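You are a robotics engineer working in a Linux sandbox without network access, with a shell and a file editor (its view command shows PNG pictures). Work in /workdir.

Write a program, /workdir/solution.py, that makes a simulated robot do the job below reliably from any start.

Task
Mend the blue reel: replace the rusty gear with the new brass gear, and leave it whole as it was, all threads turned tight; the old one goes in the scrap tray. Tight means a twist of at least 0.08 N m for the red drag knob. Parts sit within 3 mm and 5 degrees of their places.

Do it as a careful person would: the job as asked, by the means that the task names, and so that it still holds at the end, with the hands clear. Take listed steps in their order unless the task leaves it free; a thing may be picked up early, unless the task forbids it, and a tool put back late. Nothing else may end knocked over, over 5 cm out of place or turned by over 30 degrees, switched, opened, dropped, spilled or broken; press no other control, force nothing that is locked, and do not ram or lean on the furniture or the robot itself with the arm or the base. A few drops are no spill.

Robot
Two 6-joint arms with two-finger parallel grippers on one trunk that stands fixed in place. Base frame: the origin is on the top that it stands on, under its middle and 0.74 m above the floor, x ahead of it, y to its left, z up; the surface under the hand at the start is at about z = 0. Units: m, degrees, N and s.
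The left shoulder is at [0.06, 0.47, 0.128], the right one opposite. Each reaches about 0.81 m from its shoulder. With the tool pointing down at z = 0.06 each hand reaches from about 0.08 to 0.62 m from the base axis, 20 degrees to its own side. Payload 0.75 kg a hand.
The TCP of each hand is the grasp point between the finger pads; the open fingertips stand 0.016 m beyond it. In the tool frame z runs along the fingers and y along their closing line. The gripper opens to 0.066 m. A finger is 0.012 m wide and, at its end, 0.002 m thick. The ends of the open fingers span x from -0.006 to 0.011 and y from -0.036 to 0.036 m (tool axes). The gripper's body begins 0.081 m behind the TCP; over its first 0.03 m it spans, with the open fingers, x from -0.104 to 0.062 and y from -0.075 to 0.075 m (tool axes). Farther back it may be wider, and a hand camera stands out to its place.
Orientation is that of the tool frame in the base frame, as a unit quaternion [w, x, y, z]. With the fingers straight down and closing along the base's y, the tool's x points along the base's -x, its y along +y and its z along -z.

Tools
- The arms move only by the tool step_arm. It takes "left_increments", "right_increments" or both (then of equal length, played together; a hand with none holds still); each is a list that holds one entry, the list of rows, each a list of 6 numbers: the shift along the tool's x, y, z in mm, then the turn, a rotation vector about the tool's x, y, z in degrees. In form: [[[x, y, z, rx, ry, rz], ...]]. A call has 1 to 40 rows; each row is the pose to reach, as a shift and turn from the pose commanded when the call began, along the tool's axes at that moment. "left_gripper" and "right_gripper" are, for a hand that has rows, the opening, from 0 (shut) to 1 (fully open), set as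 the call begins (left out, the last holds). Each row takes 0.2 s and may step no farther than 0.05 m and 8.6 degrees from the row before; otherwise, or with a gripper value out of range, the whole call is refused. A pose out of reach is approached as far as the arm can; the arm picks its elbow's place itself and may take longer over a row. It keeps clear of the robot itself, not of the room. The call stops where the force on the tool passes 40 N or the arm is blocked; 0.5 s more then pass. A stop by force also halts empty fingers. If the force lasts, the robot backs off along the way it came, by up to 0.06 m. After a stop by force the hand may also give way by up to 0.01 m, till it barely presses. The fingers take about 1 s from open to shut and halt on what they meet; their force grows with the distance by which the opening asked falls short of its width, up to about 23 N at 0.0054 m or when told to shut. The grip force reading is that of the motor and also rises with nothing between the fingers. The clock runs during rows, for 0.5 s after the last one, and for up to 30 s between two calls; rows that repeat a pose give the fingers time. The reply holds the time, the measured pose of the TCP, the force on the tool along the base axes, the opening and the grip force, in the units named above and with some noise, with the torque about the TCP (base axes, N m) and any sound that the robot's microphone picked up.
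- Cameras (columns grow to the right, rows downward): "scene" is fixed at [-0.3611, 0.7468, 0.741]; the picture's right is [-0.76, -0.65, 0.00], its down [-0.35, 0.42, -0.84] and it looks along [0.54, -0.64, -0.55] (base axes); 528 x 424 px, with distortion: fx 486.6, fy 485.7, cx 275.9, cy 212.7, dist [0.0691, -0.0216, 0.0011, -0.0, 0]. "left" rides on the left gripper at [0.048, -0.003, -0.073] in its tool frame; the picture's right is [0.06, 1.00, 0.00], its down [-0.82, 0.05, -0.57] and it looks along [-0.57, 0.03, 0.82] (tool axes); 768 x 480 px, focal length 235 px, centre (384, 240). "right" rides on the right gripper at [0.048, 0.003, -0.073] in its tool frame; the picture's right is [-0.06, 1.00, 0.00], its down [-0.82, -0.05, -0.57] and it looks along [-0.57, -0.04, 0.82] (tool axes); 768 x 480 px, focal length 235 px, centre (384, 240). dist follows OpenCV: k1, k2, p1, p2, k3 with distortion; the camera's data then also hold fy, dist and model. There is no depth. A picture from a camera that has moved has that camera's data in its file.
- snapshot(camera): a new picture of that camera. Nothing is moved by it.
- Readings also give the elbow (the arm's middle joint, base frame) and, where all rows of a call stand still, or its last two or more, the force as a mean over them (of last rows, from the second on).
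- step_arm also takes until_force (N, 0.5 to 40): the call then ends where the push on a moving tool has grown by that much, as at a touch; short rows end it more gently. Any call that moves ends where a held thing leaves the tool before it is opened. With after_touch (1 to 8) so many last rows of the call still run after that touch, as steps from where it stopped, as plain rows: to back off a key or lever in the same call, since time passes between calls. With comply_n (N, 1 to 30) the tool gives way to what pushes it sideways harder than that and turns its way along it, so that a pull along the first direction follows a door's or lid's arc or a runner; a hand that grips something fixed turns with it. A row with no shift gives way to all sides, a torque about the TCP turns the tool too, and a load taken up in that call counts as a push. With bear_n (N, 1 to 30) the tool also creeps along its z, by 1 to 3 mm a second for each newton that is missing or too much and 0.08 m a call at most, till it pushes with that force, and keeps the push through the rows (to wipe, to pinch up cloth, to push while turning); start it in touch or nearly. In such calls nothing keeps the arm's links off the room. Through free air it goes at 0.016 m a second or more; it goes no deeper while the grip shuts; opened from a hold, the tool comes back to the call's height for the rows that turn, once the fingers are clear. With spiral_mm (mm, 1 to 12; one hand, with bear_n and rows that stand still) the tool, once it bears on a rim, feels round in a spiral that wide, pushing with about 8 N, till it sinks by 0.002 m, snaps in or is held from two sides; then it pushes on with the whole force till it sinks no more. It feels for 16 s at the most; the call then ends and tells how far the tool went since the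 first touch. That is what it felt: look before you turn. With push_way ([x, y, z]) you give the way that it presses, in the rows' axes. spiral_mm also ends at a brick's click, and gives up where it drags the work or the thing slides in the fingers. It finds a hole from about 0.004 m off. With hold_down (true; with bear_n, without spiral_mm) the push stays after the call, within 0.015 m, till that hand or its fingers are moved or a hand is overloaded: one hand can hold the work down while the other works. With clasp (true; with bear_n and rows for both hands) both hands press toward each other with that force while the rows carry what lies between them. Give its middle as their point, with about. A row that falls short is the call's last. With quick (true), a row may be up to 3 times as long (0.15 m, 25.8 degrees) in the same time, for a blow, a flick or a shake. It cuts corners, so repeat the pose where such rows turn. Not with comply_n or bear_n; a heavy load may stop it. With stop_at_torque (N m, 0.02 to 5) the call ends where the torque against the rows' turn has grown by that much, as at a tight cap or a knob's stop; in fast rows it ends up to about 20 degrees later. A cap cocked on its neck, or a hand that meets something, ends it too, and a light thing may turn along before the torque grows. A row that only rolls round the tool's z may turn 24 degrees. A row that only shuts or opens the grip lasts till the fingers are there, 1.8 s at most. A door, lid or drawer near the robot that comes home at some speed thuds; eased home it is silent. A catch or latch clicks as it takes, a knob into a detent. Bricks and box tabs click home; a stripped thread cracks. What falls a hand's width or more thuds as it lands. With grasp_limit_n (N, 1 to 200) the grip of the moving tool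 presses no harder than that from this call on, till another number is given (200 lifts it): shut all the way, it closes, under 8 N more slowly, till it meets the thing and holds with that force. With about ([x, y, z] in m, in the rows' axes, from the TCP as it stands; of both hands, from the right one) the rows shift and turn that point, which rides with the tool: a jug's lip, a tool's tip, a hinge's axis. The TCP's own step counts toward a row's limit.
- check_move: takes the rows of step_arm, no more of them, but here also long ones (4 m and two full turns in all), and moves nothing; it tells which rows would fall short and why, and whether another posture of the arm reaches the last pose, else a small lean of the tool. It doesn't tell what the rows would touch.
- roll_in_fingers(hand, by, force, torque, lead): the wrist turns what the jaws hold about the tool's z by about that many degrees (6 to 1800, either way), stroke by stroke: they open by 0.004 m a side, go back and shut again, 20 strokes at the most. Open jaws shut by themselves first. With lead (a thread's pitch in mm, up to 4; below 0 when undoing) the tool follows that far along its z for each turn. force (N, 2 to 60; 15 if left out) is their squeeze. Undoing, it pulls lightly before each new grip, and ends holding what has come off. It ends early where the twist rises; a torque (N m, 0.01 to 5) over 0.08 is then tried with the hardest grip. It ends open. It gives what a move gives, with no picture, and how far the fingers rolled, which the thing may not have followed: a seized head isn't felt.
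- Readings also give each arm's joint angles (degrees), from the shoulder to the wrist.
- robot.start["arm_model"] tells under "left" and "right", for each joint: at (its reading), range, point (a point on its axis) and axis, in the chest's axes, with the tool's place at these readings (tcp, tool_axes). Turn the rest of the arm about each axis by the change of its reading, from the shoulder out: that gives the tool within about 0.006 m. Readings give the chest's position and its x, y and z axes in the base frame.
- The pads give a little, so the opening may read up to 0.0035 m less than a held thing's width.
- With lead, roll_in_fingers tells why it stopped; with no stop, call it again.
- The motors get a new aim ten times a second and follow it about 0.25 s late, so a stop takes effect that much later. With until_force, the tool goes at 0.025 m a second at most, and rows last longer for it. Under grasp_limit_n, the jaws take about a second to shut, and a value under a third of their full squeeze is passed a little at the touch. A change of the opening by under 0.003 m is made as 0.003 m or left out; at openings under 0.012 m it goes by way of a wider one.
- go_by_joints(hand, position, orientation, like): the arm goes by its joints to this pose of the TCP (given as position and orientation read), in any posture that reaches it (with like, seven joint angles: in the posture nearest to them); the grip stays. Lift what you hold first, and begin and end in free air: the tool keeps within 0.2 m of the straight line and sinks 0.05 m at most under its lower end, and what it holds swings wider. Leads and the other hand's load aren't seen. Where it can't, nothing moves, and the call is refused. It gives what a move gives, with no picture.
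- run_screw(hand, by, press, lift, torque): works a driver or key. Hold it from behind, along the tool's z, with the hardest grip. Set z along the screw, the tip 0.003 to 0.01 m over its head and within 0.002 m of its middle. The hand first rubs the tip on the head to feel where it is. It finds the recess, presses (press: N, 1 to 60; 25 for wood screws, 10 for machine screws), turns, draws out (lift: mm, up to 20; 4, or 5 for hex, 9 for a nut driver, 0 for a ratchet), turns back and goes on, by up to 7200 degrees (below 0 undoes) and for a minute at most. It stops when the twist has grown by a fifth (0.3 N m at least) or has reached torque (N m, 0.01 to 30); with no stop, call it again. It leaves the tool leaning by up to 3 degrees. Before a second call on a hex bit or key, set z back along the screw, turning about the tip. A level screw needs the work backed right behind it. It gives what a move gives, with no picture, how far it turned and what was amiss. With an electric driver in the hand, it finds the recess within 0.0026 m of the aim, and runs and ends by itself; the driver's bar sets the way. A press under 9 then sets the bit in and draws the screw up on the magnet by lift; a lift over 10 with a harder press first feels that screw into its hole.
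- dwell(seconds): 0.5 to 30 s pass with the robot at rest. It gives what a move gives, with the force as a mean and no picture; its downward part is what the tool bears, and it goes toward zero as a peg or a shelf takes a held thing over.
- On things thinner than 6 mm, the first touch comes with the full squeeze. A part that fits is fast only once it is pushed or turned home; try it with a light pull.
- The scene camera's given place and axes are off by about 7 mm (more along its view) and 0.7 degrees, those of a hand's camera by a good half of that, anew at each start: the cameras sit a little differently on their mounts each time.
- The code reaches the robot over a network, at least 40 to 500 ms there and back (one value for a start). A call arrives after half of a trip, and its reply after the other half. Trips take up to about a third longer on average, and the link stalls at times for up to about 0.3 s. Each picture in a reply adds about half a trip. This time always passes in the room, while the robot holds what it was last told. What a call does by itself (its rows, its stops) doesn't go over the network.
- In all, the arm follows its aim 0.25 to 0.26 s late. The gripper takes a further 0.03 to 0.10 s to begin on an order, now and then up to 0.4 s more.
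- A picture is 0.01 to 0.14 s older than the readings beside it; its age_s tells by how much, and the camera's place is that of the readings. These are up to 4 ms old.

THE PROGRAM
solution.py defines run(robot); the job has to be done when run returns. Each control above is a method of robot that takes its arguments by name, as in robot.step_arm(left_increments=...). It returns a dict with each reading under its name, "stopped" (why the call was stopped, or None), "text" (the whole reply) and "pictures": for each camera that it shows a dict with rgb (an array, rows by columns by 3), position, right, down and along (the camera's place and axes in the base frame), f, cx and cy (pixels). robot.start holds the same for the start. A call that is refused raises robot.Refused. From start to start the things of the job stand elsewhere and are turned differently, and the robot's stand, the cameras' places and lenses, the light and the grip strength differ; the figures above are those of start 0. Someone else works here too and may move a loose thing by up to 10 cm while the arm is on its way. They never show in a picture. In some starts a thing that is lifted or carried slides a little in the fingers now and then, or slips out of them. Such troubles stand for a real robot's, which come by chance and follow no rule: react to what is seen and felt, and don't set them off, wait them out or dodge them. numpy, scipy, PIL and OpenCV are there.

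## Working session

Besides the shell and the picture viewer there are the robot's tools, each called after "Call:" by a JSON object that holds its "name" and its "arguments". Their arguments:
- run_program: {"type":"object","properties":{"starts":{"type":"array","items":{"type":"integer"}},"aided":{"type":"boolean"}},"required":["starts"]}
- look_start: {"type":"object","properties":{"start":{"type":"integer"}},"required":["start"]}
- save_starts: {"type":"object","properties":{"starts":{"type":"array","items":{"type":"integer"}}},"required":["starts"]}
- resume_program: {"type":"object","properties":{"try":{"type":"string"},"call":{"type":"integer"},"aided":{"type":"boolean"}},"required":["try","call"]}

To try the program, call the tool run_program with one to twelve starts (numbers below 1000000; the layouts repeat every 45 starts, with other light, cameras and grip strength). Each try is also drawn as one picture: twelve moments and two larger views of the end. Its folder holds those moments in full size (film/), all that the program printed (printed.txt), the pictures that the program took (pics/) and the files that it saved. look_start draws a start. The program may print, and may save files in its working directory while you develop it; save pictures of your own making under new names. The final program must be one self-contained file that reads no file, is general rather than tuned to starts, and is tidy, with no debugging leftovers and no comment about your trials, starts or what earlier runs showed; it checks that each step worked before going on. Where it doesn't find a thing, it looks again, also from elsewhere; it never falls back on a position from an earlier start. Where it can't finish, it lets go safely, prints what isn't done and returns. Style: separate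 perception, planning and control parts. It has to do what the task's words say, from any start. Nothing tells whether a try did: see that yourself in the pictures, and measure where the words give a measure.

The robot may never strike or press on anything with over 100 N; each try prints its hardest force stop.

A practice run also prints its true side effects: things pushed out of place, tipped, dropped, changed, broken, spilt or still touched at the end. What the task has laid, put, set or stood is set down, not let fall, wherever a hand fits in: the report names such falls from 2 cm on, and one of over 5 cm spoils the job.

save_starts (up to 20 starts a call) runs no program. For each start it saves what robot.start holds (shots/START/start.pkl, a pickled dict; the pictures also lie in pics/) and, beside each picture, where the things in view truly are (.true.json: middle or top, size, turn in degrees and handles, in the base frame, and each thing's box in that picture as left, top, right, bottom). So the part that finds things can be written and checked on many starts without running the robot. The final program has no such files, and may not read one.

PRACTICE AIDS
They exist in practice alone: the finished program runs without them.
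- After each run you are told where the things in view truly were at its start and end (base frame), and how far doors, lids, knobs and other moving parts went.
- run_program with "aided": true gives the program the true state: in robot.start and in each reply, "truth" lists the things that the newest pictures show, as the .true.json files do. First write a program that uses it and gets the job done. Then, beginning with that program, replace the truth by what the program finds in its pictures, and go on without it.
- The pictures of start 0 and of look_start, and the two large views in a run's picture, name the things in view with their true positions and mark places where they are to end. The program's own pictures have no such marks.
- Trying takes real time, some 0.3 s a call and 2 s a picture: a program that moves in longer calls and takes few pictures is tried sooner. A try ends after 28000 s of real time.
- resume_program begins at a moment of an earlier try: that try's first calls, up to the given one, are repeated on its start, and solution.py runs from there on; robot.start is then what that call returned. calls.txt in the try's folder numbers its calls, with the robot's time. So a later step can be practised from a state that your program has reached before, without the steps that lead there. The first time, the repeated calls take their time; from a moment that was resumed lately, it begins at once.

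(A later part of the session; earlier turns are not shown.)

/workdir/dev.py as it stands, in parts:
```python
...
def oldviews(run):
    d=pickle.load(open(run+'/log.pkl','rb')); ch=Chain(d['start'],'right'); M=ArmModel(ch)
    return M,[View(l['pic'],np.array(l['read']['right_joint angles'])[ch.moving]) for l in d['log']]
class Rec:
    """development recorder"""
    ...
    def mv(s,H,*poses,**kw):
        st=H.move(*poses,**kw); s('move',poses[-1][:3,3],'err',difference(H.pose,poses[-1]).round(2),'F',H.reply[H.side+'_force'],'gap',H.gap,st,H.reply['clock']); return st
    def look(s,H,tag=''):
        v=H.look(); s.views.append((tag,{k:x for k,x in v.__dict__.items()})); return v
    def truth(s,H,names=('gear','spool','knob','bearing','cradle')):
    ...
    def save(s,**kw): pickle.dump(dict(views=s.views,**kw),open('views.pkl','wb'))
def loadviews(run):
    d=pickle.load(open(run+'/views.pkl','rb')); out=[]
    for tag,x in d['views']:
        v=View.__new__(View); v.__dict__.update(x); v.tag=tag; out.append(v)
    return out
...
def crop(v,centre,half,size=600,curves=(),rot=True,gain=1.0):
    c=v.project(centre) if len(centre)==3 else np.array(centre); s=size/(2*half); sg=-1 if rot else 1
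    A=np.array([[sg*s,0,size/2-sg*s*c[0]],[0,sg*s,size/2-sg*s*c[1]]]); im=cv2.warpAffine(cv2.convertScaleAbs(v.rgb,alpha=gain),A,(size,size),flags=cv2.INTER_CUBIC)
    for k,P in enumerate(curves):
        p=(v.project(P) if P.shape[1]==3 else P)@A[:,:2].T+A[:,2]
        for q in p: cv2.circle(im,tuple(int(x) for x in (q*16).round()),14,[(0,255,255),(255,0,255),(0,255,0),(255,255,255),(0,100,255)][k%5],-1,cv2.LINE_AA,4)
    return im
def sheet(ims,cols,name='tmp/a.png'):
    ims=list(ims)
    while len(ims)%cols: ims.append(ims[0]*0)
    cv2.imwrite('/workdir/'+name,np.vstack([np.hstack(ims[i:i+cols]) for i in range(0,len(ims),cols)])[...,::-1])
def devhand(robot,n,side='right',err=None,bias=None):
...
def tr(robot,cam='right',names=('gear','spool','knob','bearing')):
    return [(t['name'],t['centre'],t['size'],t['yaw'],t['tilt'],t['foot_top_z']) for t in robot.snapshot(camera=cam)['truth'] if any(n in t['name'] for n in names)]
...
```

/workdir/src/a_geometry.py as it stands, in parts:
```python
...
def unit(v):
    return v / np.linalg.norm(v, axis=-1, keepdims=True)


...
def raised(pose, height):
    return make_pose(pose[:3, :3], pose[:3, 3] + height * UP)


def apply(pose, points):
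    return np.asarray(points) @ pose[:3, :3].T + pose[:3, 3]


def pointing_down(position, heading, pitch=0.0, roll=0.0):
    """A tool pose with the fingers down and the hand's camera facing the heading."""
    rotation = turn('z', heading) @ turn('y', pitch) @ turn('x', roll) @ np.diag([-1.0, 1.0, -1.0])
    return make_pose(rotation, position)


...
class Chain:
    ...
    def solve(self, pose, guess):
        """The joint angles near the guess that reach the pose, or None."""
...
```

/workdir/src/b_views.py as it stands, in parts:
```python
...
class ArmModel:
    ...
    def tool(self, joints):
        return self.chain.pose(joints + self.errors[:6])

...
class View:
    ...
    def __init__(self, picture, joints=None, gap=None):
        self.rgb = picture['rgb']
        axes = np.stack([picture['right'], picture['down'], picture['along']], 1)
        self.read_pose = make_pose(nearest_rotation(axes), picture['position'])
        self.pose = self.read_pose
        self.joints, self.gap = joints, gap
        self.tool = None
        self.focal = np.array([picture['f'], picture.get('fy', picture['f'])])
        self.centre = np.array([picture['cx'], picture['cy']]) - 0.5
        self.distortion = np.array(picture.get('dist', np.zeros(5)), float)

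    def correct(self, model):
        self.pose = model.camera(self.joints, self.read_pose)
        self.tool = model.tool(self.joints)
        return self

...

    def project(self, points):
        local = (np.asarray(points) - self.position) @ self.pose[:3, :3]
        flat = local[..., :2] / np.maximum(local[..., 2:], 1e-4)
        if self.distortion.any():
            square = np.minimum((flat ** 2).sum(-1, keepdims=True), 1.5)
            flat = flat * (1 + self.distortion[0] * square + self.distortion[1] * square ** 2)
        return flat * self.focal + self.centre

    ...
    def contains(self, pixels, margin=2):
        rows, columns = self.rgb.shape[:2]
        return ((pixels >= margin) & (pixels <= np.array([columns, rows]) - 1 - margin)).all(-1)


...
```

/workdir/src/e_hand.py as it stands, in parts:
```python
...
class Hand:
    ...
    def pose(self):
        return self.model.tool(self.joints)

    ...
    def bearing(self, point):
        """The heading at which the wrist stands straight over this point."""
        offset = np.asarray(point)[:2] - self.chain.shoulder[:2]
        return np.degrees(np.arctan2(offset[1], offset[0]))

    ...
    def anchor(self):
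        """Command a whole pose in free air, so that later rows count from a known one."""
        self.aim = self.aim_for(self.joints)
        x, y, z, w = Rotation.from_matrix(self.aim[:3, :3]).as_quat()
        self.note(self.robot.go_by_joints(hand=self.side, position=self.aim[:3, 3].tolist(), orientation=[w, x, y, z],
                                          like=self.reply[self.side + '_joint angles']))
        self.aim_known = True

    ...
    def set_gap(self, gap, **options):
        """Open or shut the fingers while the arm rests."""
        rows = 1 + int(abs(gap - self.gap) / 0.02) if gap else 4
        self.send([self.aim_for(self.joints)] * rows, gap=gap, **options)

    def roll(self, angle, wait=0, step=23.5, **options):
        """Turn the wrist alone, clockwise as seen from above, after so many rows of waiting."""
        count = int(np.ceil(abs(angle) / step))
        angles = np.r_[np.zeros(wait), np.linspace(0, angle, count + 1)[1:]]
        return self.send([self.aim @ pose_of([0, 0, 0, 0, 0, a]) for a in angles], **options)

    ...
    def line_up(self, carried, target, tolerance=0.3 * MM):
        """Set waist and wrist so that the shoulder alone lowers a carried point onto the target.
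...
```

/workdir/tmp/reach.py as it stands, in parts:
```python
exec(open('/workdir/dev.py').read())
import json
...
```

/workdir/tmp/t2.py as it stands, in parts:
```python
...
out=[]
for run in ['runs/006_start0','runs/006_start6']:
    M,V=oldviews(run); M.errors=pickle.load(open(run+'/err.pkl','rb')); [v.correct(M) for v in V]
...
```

View /workdir/tmp/a.png

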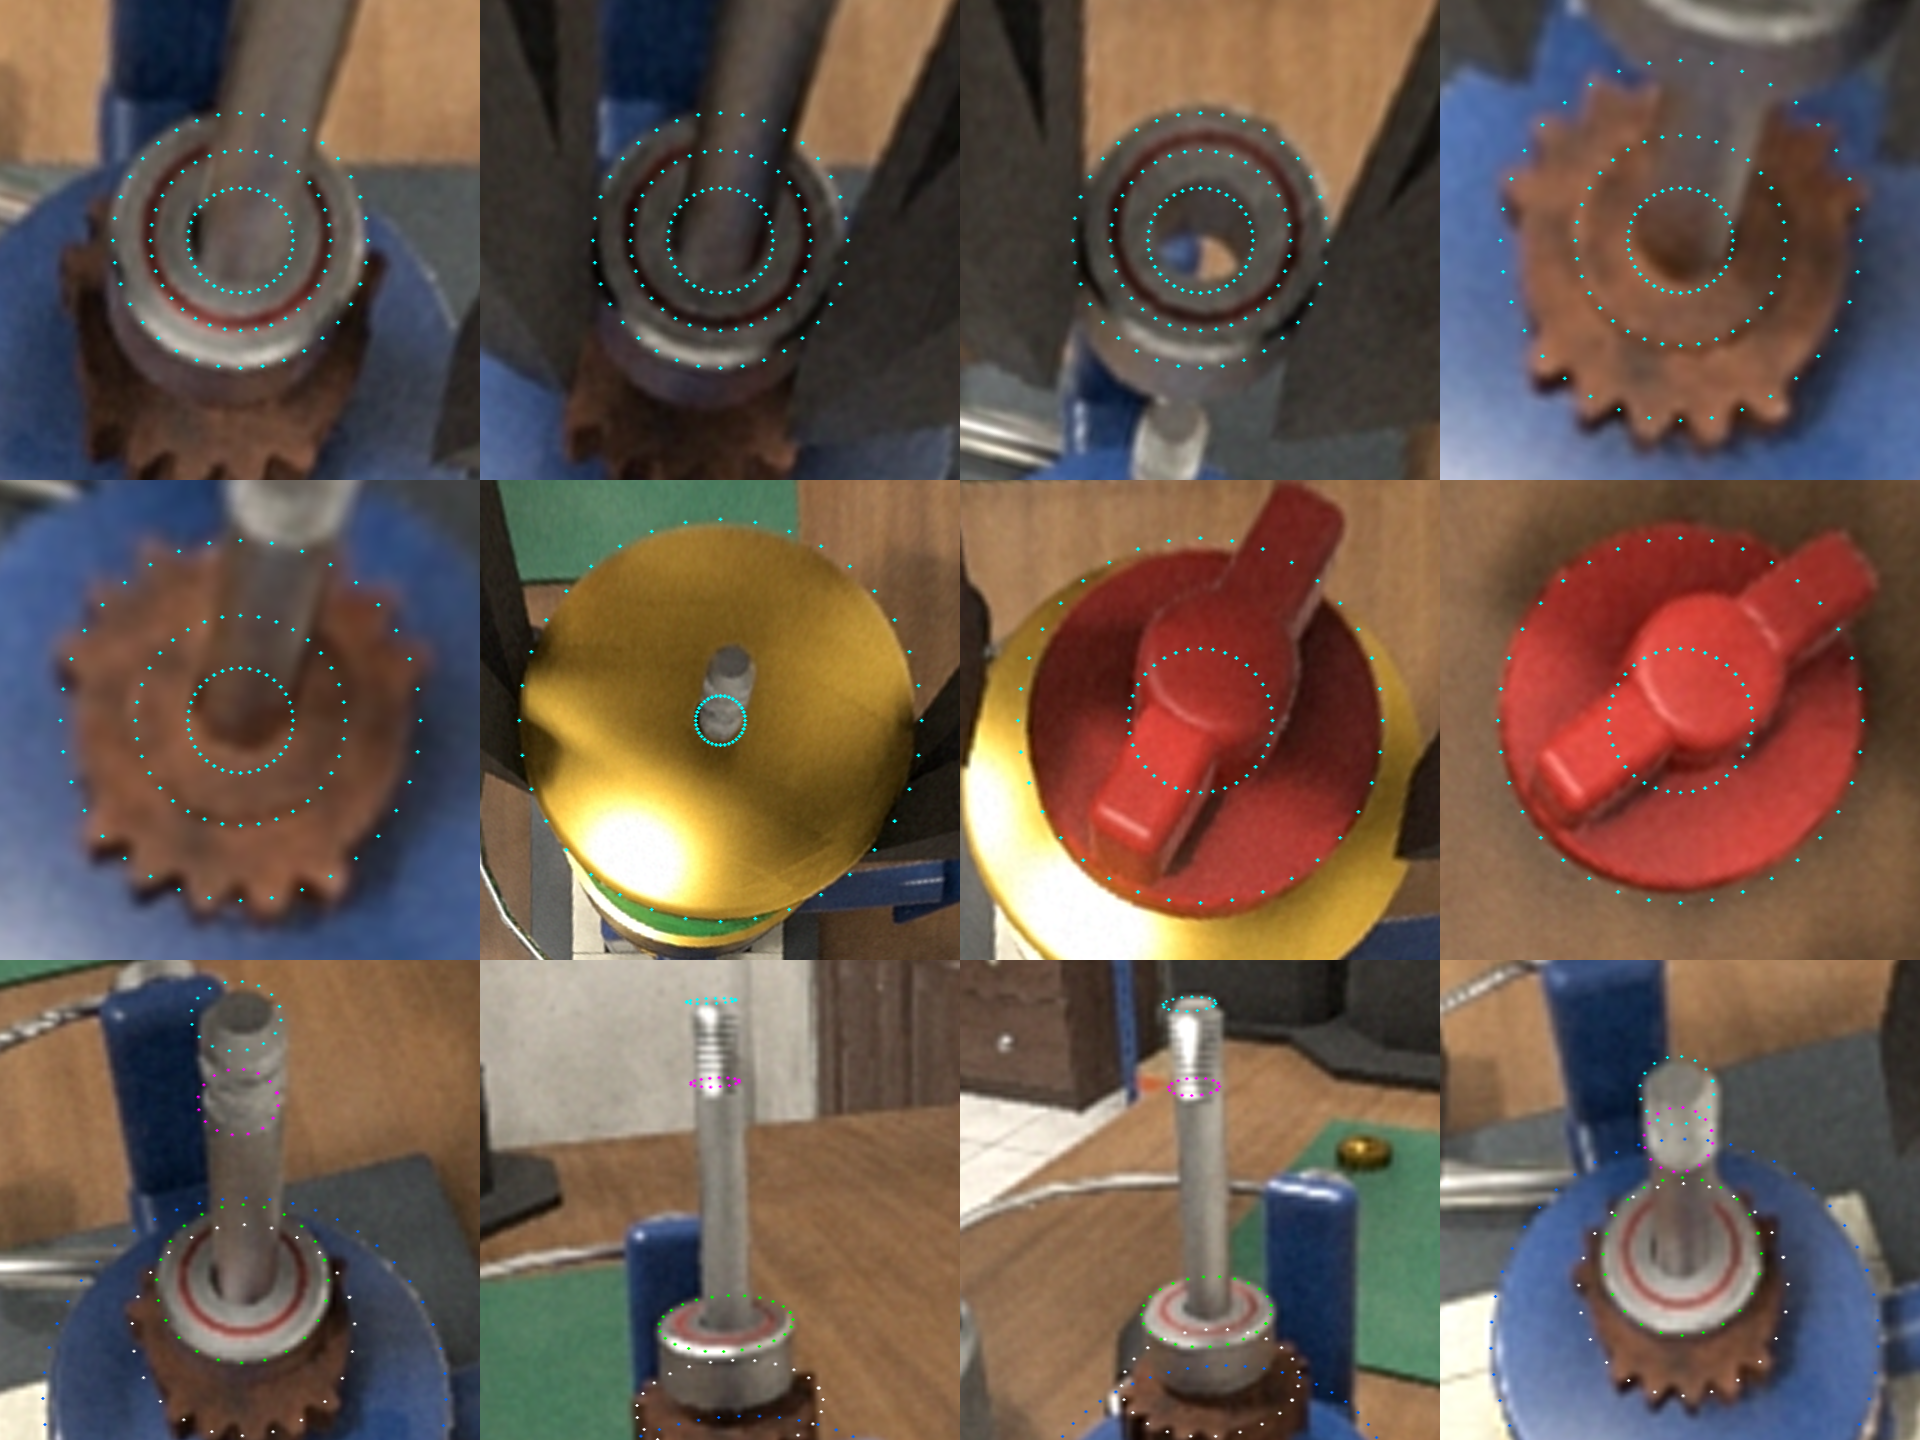

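```bash
cd /workdir && cat > src/c_parts.py <<'EOF'
# =============================================================================
# Perception: round parts, found by fitting their outlines to pictures
# =============================================================================

RED, YELLOW, DARK = np.array([0.7, -1.0, 0.3]), np.array([0.3, 0.7, -1.0]), -np.ones(3) / 3


@dataclass
class Ring:
    """A circle on a part (mm, from its foot) across which the colour changes."""
    radius: float
    height: float
    cue: object = None      # the tint that is stronger inside than outside; None for any change
    side: int = 0           # +1 or -1 if only the half near to or far from the camera shows
    thin: bool = False      # a line of that tint, not an edge
    weight: float = 1.0

    def probes(self, facing, pixel):
        """Points inside the outline, and for each of them those outside; facing is the camera's direction."""
        spread = np.radians(75 if self.side else 175)
        angles = np.arctan2(facing[1], facing[0]) + np.pi * (self.side < 0) + np.linspace(-spread, spread, 36)
        outward = np.c_[np.cos(angles), np.sin(angles), 0 * angles]
        points = (self.radius * outward + self.height * UP) * MM
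        across = unit(np.cross(facing, np.cross(UP, outward)))
        across *= np.sign((across * outward).sum(1, keepdims=True)) * pixel
        if self.thin:
            reach = np.maximum(1.6 * across, 0) + np.minimum(1.6 * across, 0)
            return points, [points - reach, points + reach]
        return points - across, [points + across]


@dataclass
class Flanks:
    """The two straight outlines of an upright cylinder (mm)."""
    radius: float
    low: float
    high: float
    cue: object = None
    weight: float = 1.0

    def probes(self, facing, pixel):
        outward = unit(np.cross(UP, facing)) * np.repeat([-1, 1], 18)[:, None]
        points = (self.radius * outward + np.tile(np.linspace(self.low, self.high, 18), 2)[:, None] * UP) * MM
        return points - outward * pixel, [points + outward * pixel]


def outline_scores(outlines, views, feet, rotation, reach):
    """How well the outlines fit the views, from 0 to 1, for each place of the foot; reach is in pixels."""
    total = np.zeros(len(feet))
    for view in views:
        colours = view.log_colours(0.6 * reach)
        offset = view.position - feet.mean(0)
        pixel = reach * (offset @ -view.pose[:3, 2]) / view.focal[0]

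        def colours_at(points):
            pixels = view.project(feet[:, None] + points @ rotation.T).astype(np.float32)
            return cv2.remap(colours, pixels, None, cv2.INTER_LINEAR, borderMode=cv2.BORDER_REPLICATE)

        for outline in outlines:
            inside, outsides = outline.probes(unit(offset) @ rotation, pixel)
            changes = colours_at(inside) - np.array([colours_at(outside) for outside in outsides])
            change = (np.linalg.norm(changes, axis=-1) / 2 if outline.cue is None else changes @ outline.cue).min(0)
            total += outline.weight * (change / (np.abs(change) + 0.25)).mean(1)
    return total / len(views) / sum(outline.weight for outline in outlines)


def fit_outlines(outlines, views, guess, radius, height_spread=0.0, rotation=np.eye(3)):
    """The foot of a part within the radius of the guess, and how well it fits."""
    pixel = min(np.linalg.norm(view.position - guess) for view in views) / views[0].focal[0]
    steps = np.arange(-radius, radius + pixel, max(1.5 * pixel, radius / 40))
    grid = np.stack(np.meshgrid(steps, steps, [0.0]), -1).reshape(-1, 3)
    feet = guess + grid[np.linalg.norm(grid, axis=1) <= radius] @ rotation.T
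    best = feet[outline_scores(outlines, views, feet, rotation, 1.6).argmax()]
    shape = rotation * np.array([1.5 * pixel, 1.5 * pixel, height_spread])
    draws = np.random.default_rng(0).standard_normal((80, 3))
    draws = np.r_[draws, -draws]
    for round_ in range(9):
        feet = best + draws @ shape.T
        scores = outline_scores(outlines, views, feet, rotation, 1.6 if round_ < 2 else 1.0)
        leaders = feet[np.argsort(-scores)[:24]]
        values, axes = np.linalg.eigh((leaders - best).T @ (leaders - best) / len(leaders))
        best, shape = leaders.mean(0), axes * np.sqrt(np.maximum(values, 0)) * 1.2
    return best, scores.max()


KNOB_LINES = [Ring(19, 0, RED, side=1), Ring(19, 3, RED, side=-1)]
SPOOL_LINES = [Ring(3.4, 52, DARK), Ring(28.2, 51.3, YELLOW, side=-1)]
BEARING_LINES = [Ring(6.1, 8, RED, thin=True, weight=3), Ring(8.4, 7.5, side=-1)]
SHAFT_LINES = [Flanks(2.8, -28, -2, weight=2), Ring(2.4, -0.7, side=-1)]


EOF
python - <<'EOF'
s=open('/workdir/src/b_views.py').read()
s=s.replace("""        self.tool = None
""","""        self.tool = None
        self.blurred = {}
""")
s=s.replace("""    def project(self, points):""","""    def log_colours(self, blur):
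        \"\"\"The picture in logarithms, in which differences don't depend on the light.\"\"\"
        if blur not in self.blurred:
            self.blurred[blur] = np.log(cv2.GaussianBlur(self.rgb.astype(np.float32), (0, 0), blur) + 12)
        return self.blurred[blur]

    def project(self, points):""")
open('/workdir/src/b_views.py','w').write(s)
s=open('/workdir/dev.py').read()
s=s.replace("{k:x for k,x in v.__dict__.items()}","{k:x for k,x in v.__dict__.items() if k!='blurred'}").replace("v.tag=tag;","v.tag=tag; v.blurred={};")
s+='''
def curves(lines,v,foot,rot=np.eye(3)):
    return [foot+l.probes(unit(v.position-foot)@rot,0)[0]@rot.T for l in lines]
'''
open('/workdir/dev.py','w').write(s)
EOF
sed -i 's/            reach = np.maximum(1.6 \* across, 0) + np.minimum(1.6 \* across, 0)\n//' src/c_parts.py
python - <<'EOF'
s=open('/workdir/src/c_parts.py').read()
s=s.replace("""            reach = np.maximum(1.6 * across, 0) + np.minimum(1.6 * across, 0)
            return points, [points - reach, points + reach]""","""            return points, [points - 1.8 * across, points + 1.8 * across]""")
open('/workdir/src/c_parts.py','w').write(s)
exec(open('/workdir/dev.py').read())
A=loadviews('runs/011_start0'); B=loadviews('runs/014_start0')
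c=np.array([.1553,-.0495]); ims=[]
def T(name,lines,vs,g,r=.008,h=0):
    t=time.time(); f,s=fit_outlines(lines,vs,np.array(g)+[.002,-.003,0],r,h); print(name,f*1e3,round(s,2),round(time.time()-t,2)); ims.append(crop(vs[0],f+[0,0,lines[0].height*MM if hasattr(lines[0],'height') else -.01],60,400,curves(lines,vs[0],f))); return f
M,V=oldviews('runs/006_start0'); M.errors=pickle.load(open('runs/006_start0/err.pkl','rb')); V=[v.correct(M) for v in V]
near=[v for v in V if np.linalg.norm(v.position-[*c,.16])<.2 and v.contains(v.project([*c,.16]),40)]; print(len(near))
for hh in (1,2,3,4,5,6):
  for r in (18.5,19):
    L=[Ring(r,0,RED,side=1),Ring(r,hh,RED,side=-1)]; print(hh,r,*fit_outlines(L,near,np.r_[c,.159],.004,.002))
T('knob',KNOB_LINES,near,[*c,.159],h=.002)
T('knob free',KNOB_LINES,A[:1],[*c,.166]); T('knob free h',KNOB_LINES,A[:1],[*c,.166],h=.002); T('parked',KNOB_LINES,A[2:3],[.25,-.211,0],.03)
T('spool',SPOOL_LINES,A[7:8],[.232,-.319,0],.03);T('spool h',SPOOL_LINES,A[6:7],[*c,.185],.008,.002)
T('bearing',BEARING_LINES,A[8:13],[*c,.121],h=.002)
for k in (0,1,2): T('bearing',BEARING_LINES,B[k:k+1],[*c,.121],h=.002)
T('shaft',SHAFT_LINES,A[8:13],[*c,.17],h=.002)
for k in range(8,13): T('shaft',SHAFT_LINES,A[k:k+1],[*c,.17])
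T('shaft',SHAFT_LINES,B[:1],[*c,.17]);T('shaft',SHAFT_LINES,B[-1:],[*c,.17])
for v in B[3:]:
    f,s=fit_outlines(BEARING_LINES,[v],apply(v.tool,[0,0,.0176]),.006,.002); print(v.tag,apply(inv(v.tool),f)*1e3,round(s,2))
sheet(ims,5)
EOF
```

```text
21
1 18.5 [ 0.1554 -0.0498  0.1663] 0.4748427834958681
1 19 [ 0.1556 -0.0489  0.1638] 0.5020528414348917
2 18.5 [ 0.1555 -0.0494  0.164 ] 0.4944179735447259
2 19 [ 0.1557 -0.0488  0.1627] 0.5073552021605797
3 18.5 [ 0.1555 -0.0493  0.1632] 0.5052525867951853
3 19 [ 0.1557 -0.0487  0.1615] 0.5115052011861292
4 18.5 [ 0.1555 -0.0492  0.162 ] 0.5136958195880758
4 19 [ 0.1557 -0.0486  0.1605] 0.5139746988391718
5 18.5 [ 0.1556 -0.049   0.1608] 0.5214089341505832
5 19 [ 0.1557 -0.0485  0.1598] 0.5076583286816305
6 18.5 [ 0.1556 -0.0489  0.16  ] 0.5229677062632161
6 19 [ 0.1558 -0.0484  0.1592] 0.49229705048787326
knob [155.7071 -48.6681 161.5005] 0.51 0.29
knob free [156.2847 -48.3926 166.    ] 0.48 0.03
knob free h [156.1554 -48.9984 167.0308] 0.49 0.02
parked [ 250.6714 -208.795     0.    ] 0.46 0.07
spool [ 233.2713 -317.3793    0.    ] 0.63 0.04
spool h [155.4057 -48.2245 183.5836] 0.69 0.02
bearing [155.3846 -48.9458 121.1055] 0.26 0.16
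bearing [155.5241 -47.9543 118.2141] 0.31 0.03
bearing [155.3137 -48.3351 119.6206] 0.32 0.03
bearing [155.4002 -48.0233 118.9479] 0.29 0.03
shaft [155.6227 -49.4065 170.4323] 0.4 0.1
shaft [149.8442 -49.7487 170.    ] 0.48 0.02
shaft [149.6786 -49.4658 170.    ] 0.51 0.02
shaft [154.0378 -56.2114 170.    ] 0.41 0.02
shaft [152.1339 -65.7284 170.    ] 0.35 0.02
shaft [154.1492 -46.1434 170.    ] 0.52 0.02
shaft [155.6623 -48.8894 170.    ] 0.47 0.03
shaft [149.3584 -49.7361 170.    ] 0.41 0.03
bearing lifted [-2.6774 -0.2809 18.4598] 0.39
dip (0, 0) [-3.5869 -0.343  19.8772] 0.38
dip (0, 0) [-3.96   -0.1595 20.7481] 0.39
dip (0, 1) [-3.4974 -0.2526 19.8506] 0.38
dip (0, 1.5) [-3.8094 -0.3085 20.532 ] 0.37
dip (2, 0) [-4.1504 -0.2691 20.4713] 0.38
dip (-2, 0) [-3.8415 -0.2321 20.2332] 0.38
dip (0, 2) [-3.8555 -0.1654 19.9256] 0.38
dip (3, 0) [-3.525  -0.5104 19.9038] 0.37
dip (-3, 0) [-3.7016  0.0991 19.4372] 0.38
dip (0, 3) [-3.6113 -0.3866 19.3679] 0.4
dip (0, -3) [-3.5482 -0.3082 19.1094] 0.37
end [-3.517  -0.0939 18.8772] 0.4
```

View /workdir/tmp/a.png

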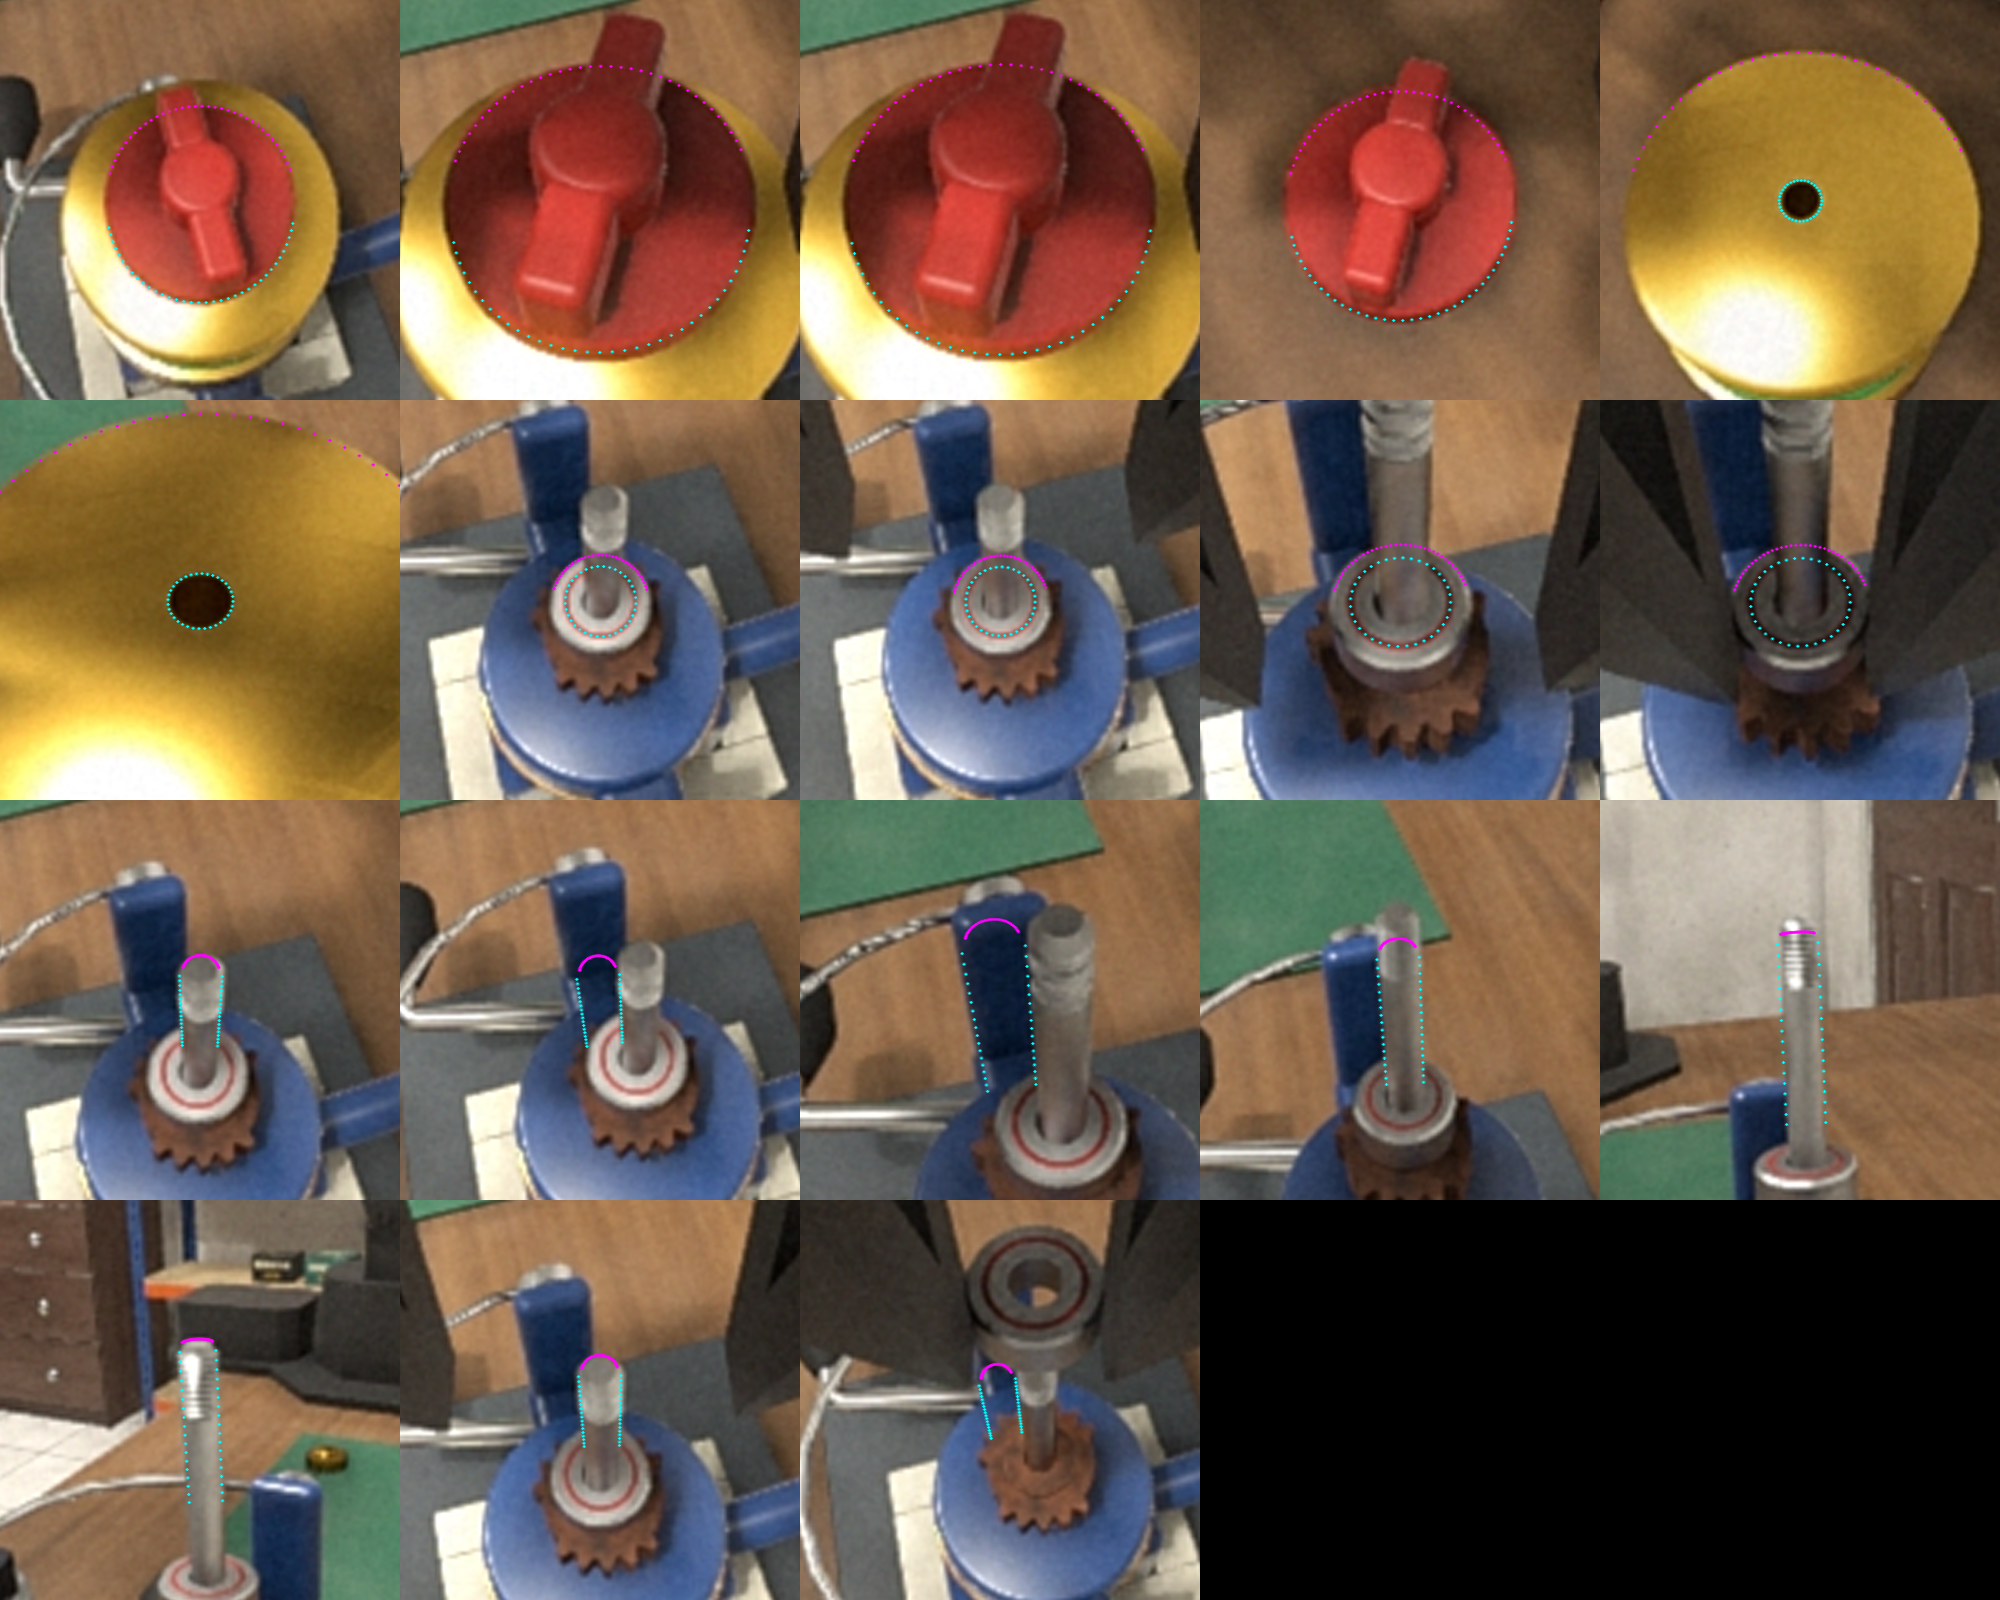

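```bash
cd /workdir && cat > solution.py <<'EOF'
exec(open('/workdir/dev.py').read())
KNOB_LINES=[Ring(18.8,1,RED,side=1),Ring(18.8,5,RED,side=-1)]
def run(robot):
    R=Rec(); H=devhand(robot,0,err='006_start0'); H.anchor(); tip=np.array([.1554,-.0493,.170]); hd=H.bearing(tip)
    def Q(p,h=hd): return pointing_down(p,h)
    def held(lines,z,tag):
        v=R.look(H,tag); f,s=fit_outlines(lines,[v],apply(v.tool,[0,0,z]),.006,0,v.tool[:3,:3]@np.diag([-1.,1,-1])); f=apply(inv(v.tool),f); R('held',tag,f*1e3,s); return f
    def insert(car,depth,mouth=0):
        m=car-[0,0,mouth]
        for d in [(0,0),(0,1.8),(0,-1.8),(1.8,0),(-1.8,0)]:
            T=tip+np.r_[d,0]*MM; P=Q([0,0,0]); P[:3,3]=T+[0,0,.008]-P[:3,:3]@m
            R.mv(H,P,pace=.012); miss=H.line_up(m,T,.45*MM); h=H.dip(m,T-[0,0,depth]); R('dip',d,miss*1e3,h*1e3,(apply(H.pose,m)-tip)*1e3,H.reply['right_force'])
            if apply(H.pose,m)[2]<tip[2]-.0025: return True
            R.look(H,'blocked'); R.mv(H,raised(H.pose,.014))
    def seat(car,z):
        P=Q([0,0,0]); P[:3,3]=np.r_[tip[:2],z-.002]-P[:3,:3]@car; R.mv(H,P,pace=.006); R('seat',apply(H.pose,car)*1e3)
    def fetch(lines,g,z,gap,tag):
        h=H.bearing(g); R.mv(H,Q(np.r_[g,.25],h),Q(np.r_[g,z+.045],h),gap=gap,pace=.035)
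        f,s=fit_outlines(lines,[R.look(H,tag+' hover')],np.r_[g,0],.02); R(tag,f,s)
        R.mv(H,Q(f+[0,0,z],h),pace=.012); H.set_gap(0); R('gap',H.gap); zz=apply(inv(H.pose),f)[2]; held(lines,zz,tag+' gripped')
        R.mv(H,Q(np.r_[f[:2],.25],h),Q(tip+[0,0,.08]),pace=.03); return held(lines,zz,tag+' over')
    car=held(BEARING_LINES,.0172,'bearing'); insert(car,.007); seat(car,.121); R.look(H,'bearing seated'); H.set_gap(.032); R.mv(H,Q(tip+[0,0,.03]),Q(tip+[0,0,.08])); R(tr(robot))
    car=fetch(SPOOL_LINES,np.array([.232,-.319]),.05,.066,'spool'); insert(car,.007,.022); seat(car,.107); R.look(H,'spool seated'); H.set_gap(.066); R.mv(H,Q(tip+[0,0,.08])); R.look(H,'spool on'); R(tr(robot))
    car=fetch(KNOB_LINES,np.array([.25,-.211]),.018,.052,'knob'); insert(car,.007); R.look(H,'knob on'); R(tr(robot)); R.save()
    def st(tag): R(tag,'J7',H.joints[5].round(1),'aimJ7',H.chain.solve(H.aim,H.joints)[5].round(1),'foot',(apply(H.pose,car)*1e3).round(1),'gap',H.gap,'T',H.reply['right_ft_torque'],'F',H.reply['right_force'],H.reply['stopped'],[l for l in H.reply['text'].split('\n') if 'sound' in l or 'hear' in l])
    H.roll(165); st('first'); 
    for k in range(6):
        H.set_gap(.046); H.roll(-330); st('back')
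        H.set_gap(0); st('shut'); H.roll(330); st(f'stroke {k}')
        R([t for t in tr(robot) if 'knob' in t[0] or 'spool' in t[0]])
    R.save()
EOF
```

```text
(no output)
```

Call:
{"name": "resume_program", "arguments": {"try": "014_start0", "call": 140, "aided": true}}

```text
start 0: the program ran to its end; ended at 386 s after 70 calls; force stops 0; side effects: surf knob is still touched; picture: runs/015_start0/film.png
truly, at the start (base frame, m): brass gear middle [0.072, 0.263, 0.01], turned 79.0 degrees; gold spool middle [0.155, -0.05, 0.133], turned -90.0 degrees; red drag knob middle [0.155, -0.05, 0.169], turned -90.0 degrees; surf scrap top [0.137, -0.219, 0.004], turned -108.0 degrees; leaflet middle [0.417, -0.247, 0.133], turned -88.0 degrees; blue reel middle [0.169, -0.029, 0.091], turned -90.0 degrees; scrap tray middle [0.137, -0.219, 0.011], turned -108.0 degrees; reel cradle middle [0.155, -0.05, 0.02], turned -90.0 degrees
truly, at the end (base frame, m): brass gear middle [0.072, 0.263, 0.01], turned 79.0 degrees; gold spool middle [0.156, -0.049, 0.134], turned 89.0 degrees; red drag knob middle [0.157, -0.05, 0.17], turned 109.0 degrees; surf scrap top [0.137, -0.219, 0.004], turned -108.0 degrees; blue reel middle [0.17, -0.029, 0.091], turned -91.0 degrees; reel cradle middle [0.155, -0.05, 0.02], turned -90.0 degrees; scrap tray middle [0.137, -0.219, 0.011], turned -108.0 degrees; service mat middle [0.126, 0.213, 0.002], turned -88.0 degrees; leaflet middle [0.417, -0.247, 0.133], turned -88.0 degrees
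```

```bash
cd /workdir && cut -c1-330 runs/015_start0/log.txt | sed "s/('brass gear', [^)]*)//"; wc -l runs/014_start0/calls.txt runs/015_start0/calls.txt; head -3 runs/015_start0/calls.txt; tail -2 runs/014_start0/calls.txt runs/015_start0/calls.txt; python - <<'EOF'
exec(open('/workdir/dev.py').read())
V=loadviews('runs/015_start0'); print([v.tag for v in V])
sheet([crop(v,apply(v.tool,[0,0,.012]),100,420) for v in V[:16]],4)
EOF
```

```text
[4] held bearing [-2.0913  0.0204 17.2   ] 0.33085304357977885
[7] move [ 0.155  -0.0513  0.1952] err [ 0.77  0.69  0.58  0.42 -0.    0.12] F [2.2, 19.2, 5.5] gap 0.0158 None 261.0
[18] dip (0, 0) 0.3228972863714161 0.9441137820939416 [ 0.0639  1.0986 -6.0559] [-1.2, -6.3, 1.0]
[25] move [ 0.155  -0.0513  0.1362] err [ 0.28 -0.04  1.95 -0.12 -0.06  0.06] F [3.5, 18.4, 3.4] gap 0.0158 None 269.0
[25] seat [155.7008 -49.3749 120.9443]
[34] move [ 0.1554 -0.0493  0.25  ] err [ 0.43 -0.41  0.52  0.3  -0.17 -0.02] F [-4.0, -17.7, -9.5] gap 0.0318 None 272.6
[36] [, ('spool bearing', [0.155, -0.05, 0.125], [0.017, 0.017, 0.008], -89.0, 0, [0.121, 0.129]), ('gold spool', [0.232, -0.319, 0.026], [0.057, 0.057, 0.052], 53.0, 0, [0.0, 0.052]), ('red drag knob', [0.25, -0.211, 0.01], [0.038, 0.038, 0.019]
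[42] move [ 0.232 -0.319  0.095] err [-0.49  0.06  0.21  0.04  0.15 -0.16] F [-2.2, 0.7, 6.4] gap 0.0658 None 276.9
[43] spool [ 0.2334 -0.3175  0.    ] 0.6274014000831611
[46] move [ 0.2334 -0.3175  0.05  ] err [-0.11 -0.26 -0.4   0.04  0.14 -0.25] F [-2.0, 0.5, 8.0] gap 0.0658 None 279.1
[49] gap 0.0553
[50] held spool gripped [ 0.1235  0.2335 49.3466] 0.6245194325532575
[60] move [ 0.1554 -0.0493  0.25  ] err [ 0.6  -0.82 -1.21  0.03  0.    0.05] F [-2.2, -17.5, -10.1] gap 0.0553 None 285.6
[61] held spool over [-0.332   0.2287 49.3466] 0.6766327553802147
[65] move [ 0.1555 -0.0497  0.2053] err [-0.03  0.02 -2.26 -0.16  0.03  0.13] F [3.6, 20.7, 4.0] gap 0.0553 None 287.8
[72] dip (0, 0) 0.35960231881305826 0.9686994022631568 [ 0.0053  0.7815 -6.0313] [-1.0, -3.3, 4.1]
[78] move [ 0.1555 -0.0497  0.1543] err [-0.41 -0.14  2.05  0.14 -0.03  0.05] F [4.1, 16.9, 4.3] gap 0.0553 None 293.7
[78] seat [155.02   -49.3157 107.0531]
[86] move [ 0.1554 -0.0493  0.25  ] err [ 0.03  0.34  0.58  0.43 -0.1   0.06] F [-3.5, -17.4, -8.9] gap 0.066 None 297.3
[89] [, ('spool bearing', [0.155, -0.05, 0.125], [0.017, 0.017, 0.008], -89.0, 0, [0.121, 0.129]), ('gold spool', [0.155, -0.05, 0.133], [0.057, 0.057, 0.052], 89.0, 0, [0.107, 0.159]), ('red drag knob', [0.25, -0.211, 0.01], [0.038, 0.038, 0.019
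[94] move [ 0.25  -0.211  0.063] err [ 0.25 -0.29 -0.1  -0.05 -0.06  0.19] F [1.4, 0.8, 6.3] gap 0.052 None 301.9
[95] knob [ 0.2504 -0.2093  0.    ] 0.48448730661424894
[97] move [ 0.2504 -0.2093  0.018 ] err [-1.02 -0.38 -0.28 -0.05 -0.06 -0.11] F [1.2, -0.3, 6.5] gap 0.052 None 304.1
[100] gap 0.0365
[102] held knob gripped [-0.6075  0.0492 17.5898] 0.40483490794759114
[109] move [ 0.1554 -0.0493  0.25  ] err [ 0.6  -0.06 -0.58  0.17 -0.34 -0.06] F [-2.9, -16.4, -8.3] gap 0.0362 None 310.2
[111] held knob over [-0.5611 -0.1578 17.5898] 0.5051280556062427
[114] move [ 0.1551 -0.0498  0.1956] err [ 0.06 -0.61  2.36 -0.08 -0.09  0.2 ] F [3.3, 15.6, 4.9] gap 0.0365 None 312.6
[120] dip (0, 0) 0.4082653206970856 2.4626256464027882 [ 0.3347  0.5115 -4.5374] [-2.1, -7.3, 3.2]
[124] [, ('spool bearing', [0.155, -0.05, 0.125], [0.017, 0.017, 0.008], -89.0, 0, [0.121, 0.129]), ('gold spool', [0.155, -0.05, 0.133], [0.057, 0.057, 0.052], 89.0, 0, [0.107, 0.159]), ('red drag knob', [0.155, -0.05, 0.175], [0.038, 0.038, 0.0
[133] first J7 163.9 aimJ7 164.8 foot [154.9 -50.4 164.6] gap 0.0365 T [-0.09, 0.14, 0.02] F [-0.4, -2.6, 5.1] None []
[141] back J7 -165.5 aimJ7 -166.1 foot [155.1 -50.4 164.6] gap 0.0465 T [-0.43, 0.02, -0.01] F [3.0, 10.5, 5.2] None []
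[144] shut J7 -165.7 aimJ7 -165.5 foot [154.9 -50.2 164.1] gap 0.0365 T [0.36, -0.21, 0.01] F [-0.3, -1.6, 0.5] None []
[156] stroke 0 J7 163.8 aimJ7 164.5 foot [154.2 -49.9 164.3] gap 0.0365 T [0.26, 0.2, 0.09] F [-0.5, -0.3, -0.1] None []
[158] [('spool bearing', [0.155, -0.05, 0.125], [0.017, 0.017, 0.008], -90.0, 1, [0.121, 0.129]), ('gold spool', [0.154, -0.05, 0.133], [0.057, 0.057, 0.052], 88.0, 1, [0.107, 0.159]), ('red drag knob', [0.154, -0.05, 0.174], [0.038, 0.038, 0.019], -74.0, 1, [0.164, 0.183])]
[165] back J7 -165.5 aimJ7 -166.2 foot [153.8 -49.8 164.4] gap 0.0465 T [-0.3, 0.03, 0.0] F [0.5, 8.3, 2.2] None []
[169] shut J7 -165.7 aimJ7 -165.5 foot [154.  -49.8 164.4] gap 0.037 T [-0.39, 0.21, 0.04] F [2.2, 10.5, 4.0] None []
[181] stroke 1 J7 163.3 aimJ7 164.5 foot [153.6 -49.5 164.6] gap 0.037 T [0.2, -0.02, 0.03] F [-0.4, 0.5, 1.3] None []
[183] [('spool bearing', [0.154, -0.05, 0.125], [0.017, 0.017, 0.008], -90.0, 1, [0.121, 0.129]), ('gold spool', [0.154, -0.05, 0.133], [0.057, 0.057, 0.052], 88.0, 1, [0.107, 0.16]), ('red drag knob', [0.153, -0.049, 0.173], [0.038, 0.038, 0.019], -44.0, 1, [0.163, 0.183])]
[192] back J7 -166.3 aimJ7 -166.7 foot [153.4 -49.7 165.1] gap 0.046 T [-0.17, 0.0, -0.01] F [-0.4, 0.5, -1.2] None []
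[196] shut J7 -166.4 aimJ7 -166.3 foot [153.6 -49.8 165.1] gap 0.0367 T [-0.42, 0.2, 0.02] F [3.1, 10.8, 4.8] None []
[209] stroke 2 J7 162.6 aimJ7 163.7 foot [153.3 -49.5 165.2] gap 0.0367 T [-0.03, 0.02, 0.08] F [1.4, 7.6, 1.1] None []
[211] [('spool bearing', [0.154, -0.049, 0.125], [0.017, 0.017, 0.008], -90.0, 1, [0.121, 0.13]), ('gold spool', [0.154, -0.049, 0.133], [0.057, 0.057, 0.052], 88.0, 1, [0.107, 0.16]), ('red drag knob', [0.153, -0.049, 0.172], [0.038, 0.038, 0.019], -14.0, 1, [0.162, 0.182])]
[222] back J7 -166.9 aimJ7 -167.4 foot [153.4 -49.6 166. ] gap 0.0457 T [-0.3, -0.02, 0.01] F [0.4, 2.0, 0.6] None []
[227] shut J7 -167.5 aimJ7 -166.9 foot [153.7 -49.4 166. ] gap 0.0367 T [-0.3, 0.17, 0.03] F [1.7, 4.3, 0.9] None []
[241] stroke 3 J7 162.2 aimJ7 163.1 foot [153.8 -49.1 166.1] gap 0.0367 T [-0.08, 0.13, 0.04] F [0.6, 7.5, 0.5] None []
[243] [('spool bearing', [0.154, -0.05, 0.125], [0.017, 0.017, 0.008], -90.0, 1, [0.121, 0.129]), ('gold spool', [0.154, -0.049, 0.133], [0.057, 0.057, 0.052], 88.0, 1, [0.107, 0.16]), ('red drag knob', [0.153, -0.049, 0.171], [0.038, 0.038, 0.019], 15.0, 1, [0.161, 0.181])]
[256] back J7 -167.2 aimJ7 -167.8 foot [153.7 -49.6 166.6] gap 0.0457 T [-0.26, 0.0, -0.03] F [0.6, 3.3, 1.5] None []
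[261] shut J7 -167.4 aimJ7 -167.2 foot [156.2 -49.3 167.4] gap 0.0132 T [-0.13, -0.04, 0.01] F [2.8, 5.8, 2.5] None []
[277] stroke 4 J7 161.8 aimJ7 162.8 foot [156.8 -47.3 168.9] gap 0.0073 T [-0.35, 0.3, 0.07] F [2.9, 4.7, -2.8] None []
[278] [('spool bearing', [0.157, -0.055, 0.126], [0.017, 0.017, 0.008], -88.0, 3, [0.122, 0.131]), ('gold spool', [0.157, -0.055, 0.134], [0.057, 0.057, 0.052], 90.0, 3, [0.106, 0.162]), ('red drag knob', [0.158, -0.057, 0.171], [0.038, 0.038, 0.019], 96.0, 3, [0.161, 0.182])]
[288] back J7 -167.4 aimJ7 -168.2 foot [156.6 -47.2 169.6] gap 0.0462 T [-0.32, 0.19, -0.01] F [1.3, 2.4, 0.5] None []
[292] shut J7 -167.9 aimJ7 -167.4 foot [156.7 -47.1 169.5] gap 0.014 T [-0.42, 0.06, 0.03] F [3.2, 11.1, 5.2] None []
[307] stroke 5 J7 162.0 aimJ7 162.6 foot [157.3 -47.6 169.2] gap 0.014 T [-0.4, 0.07, 0.05] F [1.9, 9.1, 0.1] None []
[308] [('spool bearing', [0.156, -0.049, 0.126], [0.017, 0.017, 0.008], -89.0, 1, [0.121, 0.13]), ('gold spool', [0.156, -0.049, 0.134], [0.057, 0.057, 0.052], 89.0, 1, [0.107, 0.16]), ('red drag knob', [0.157, -0.05, 0.17], [0.038, 0.038, 0.019], 109.0, 1, [0.16, 0.179])]
 246 runs/014_start0/calls.txt
 210 runs/015_start0/calls.txt
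 456 total
1 5.3 s step_arm
2 11.8 s step_arm
3 13.2 s step_arm
['bearing', 'bearing seated', 'spool hover', 'spool gripped', 'spool over', 'spool seated', 'spool on', 'knob hover', 'knob gripped', 'knob over', 'knob on']tail: option used in invalid context -- 2
```

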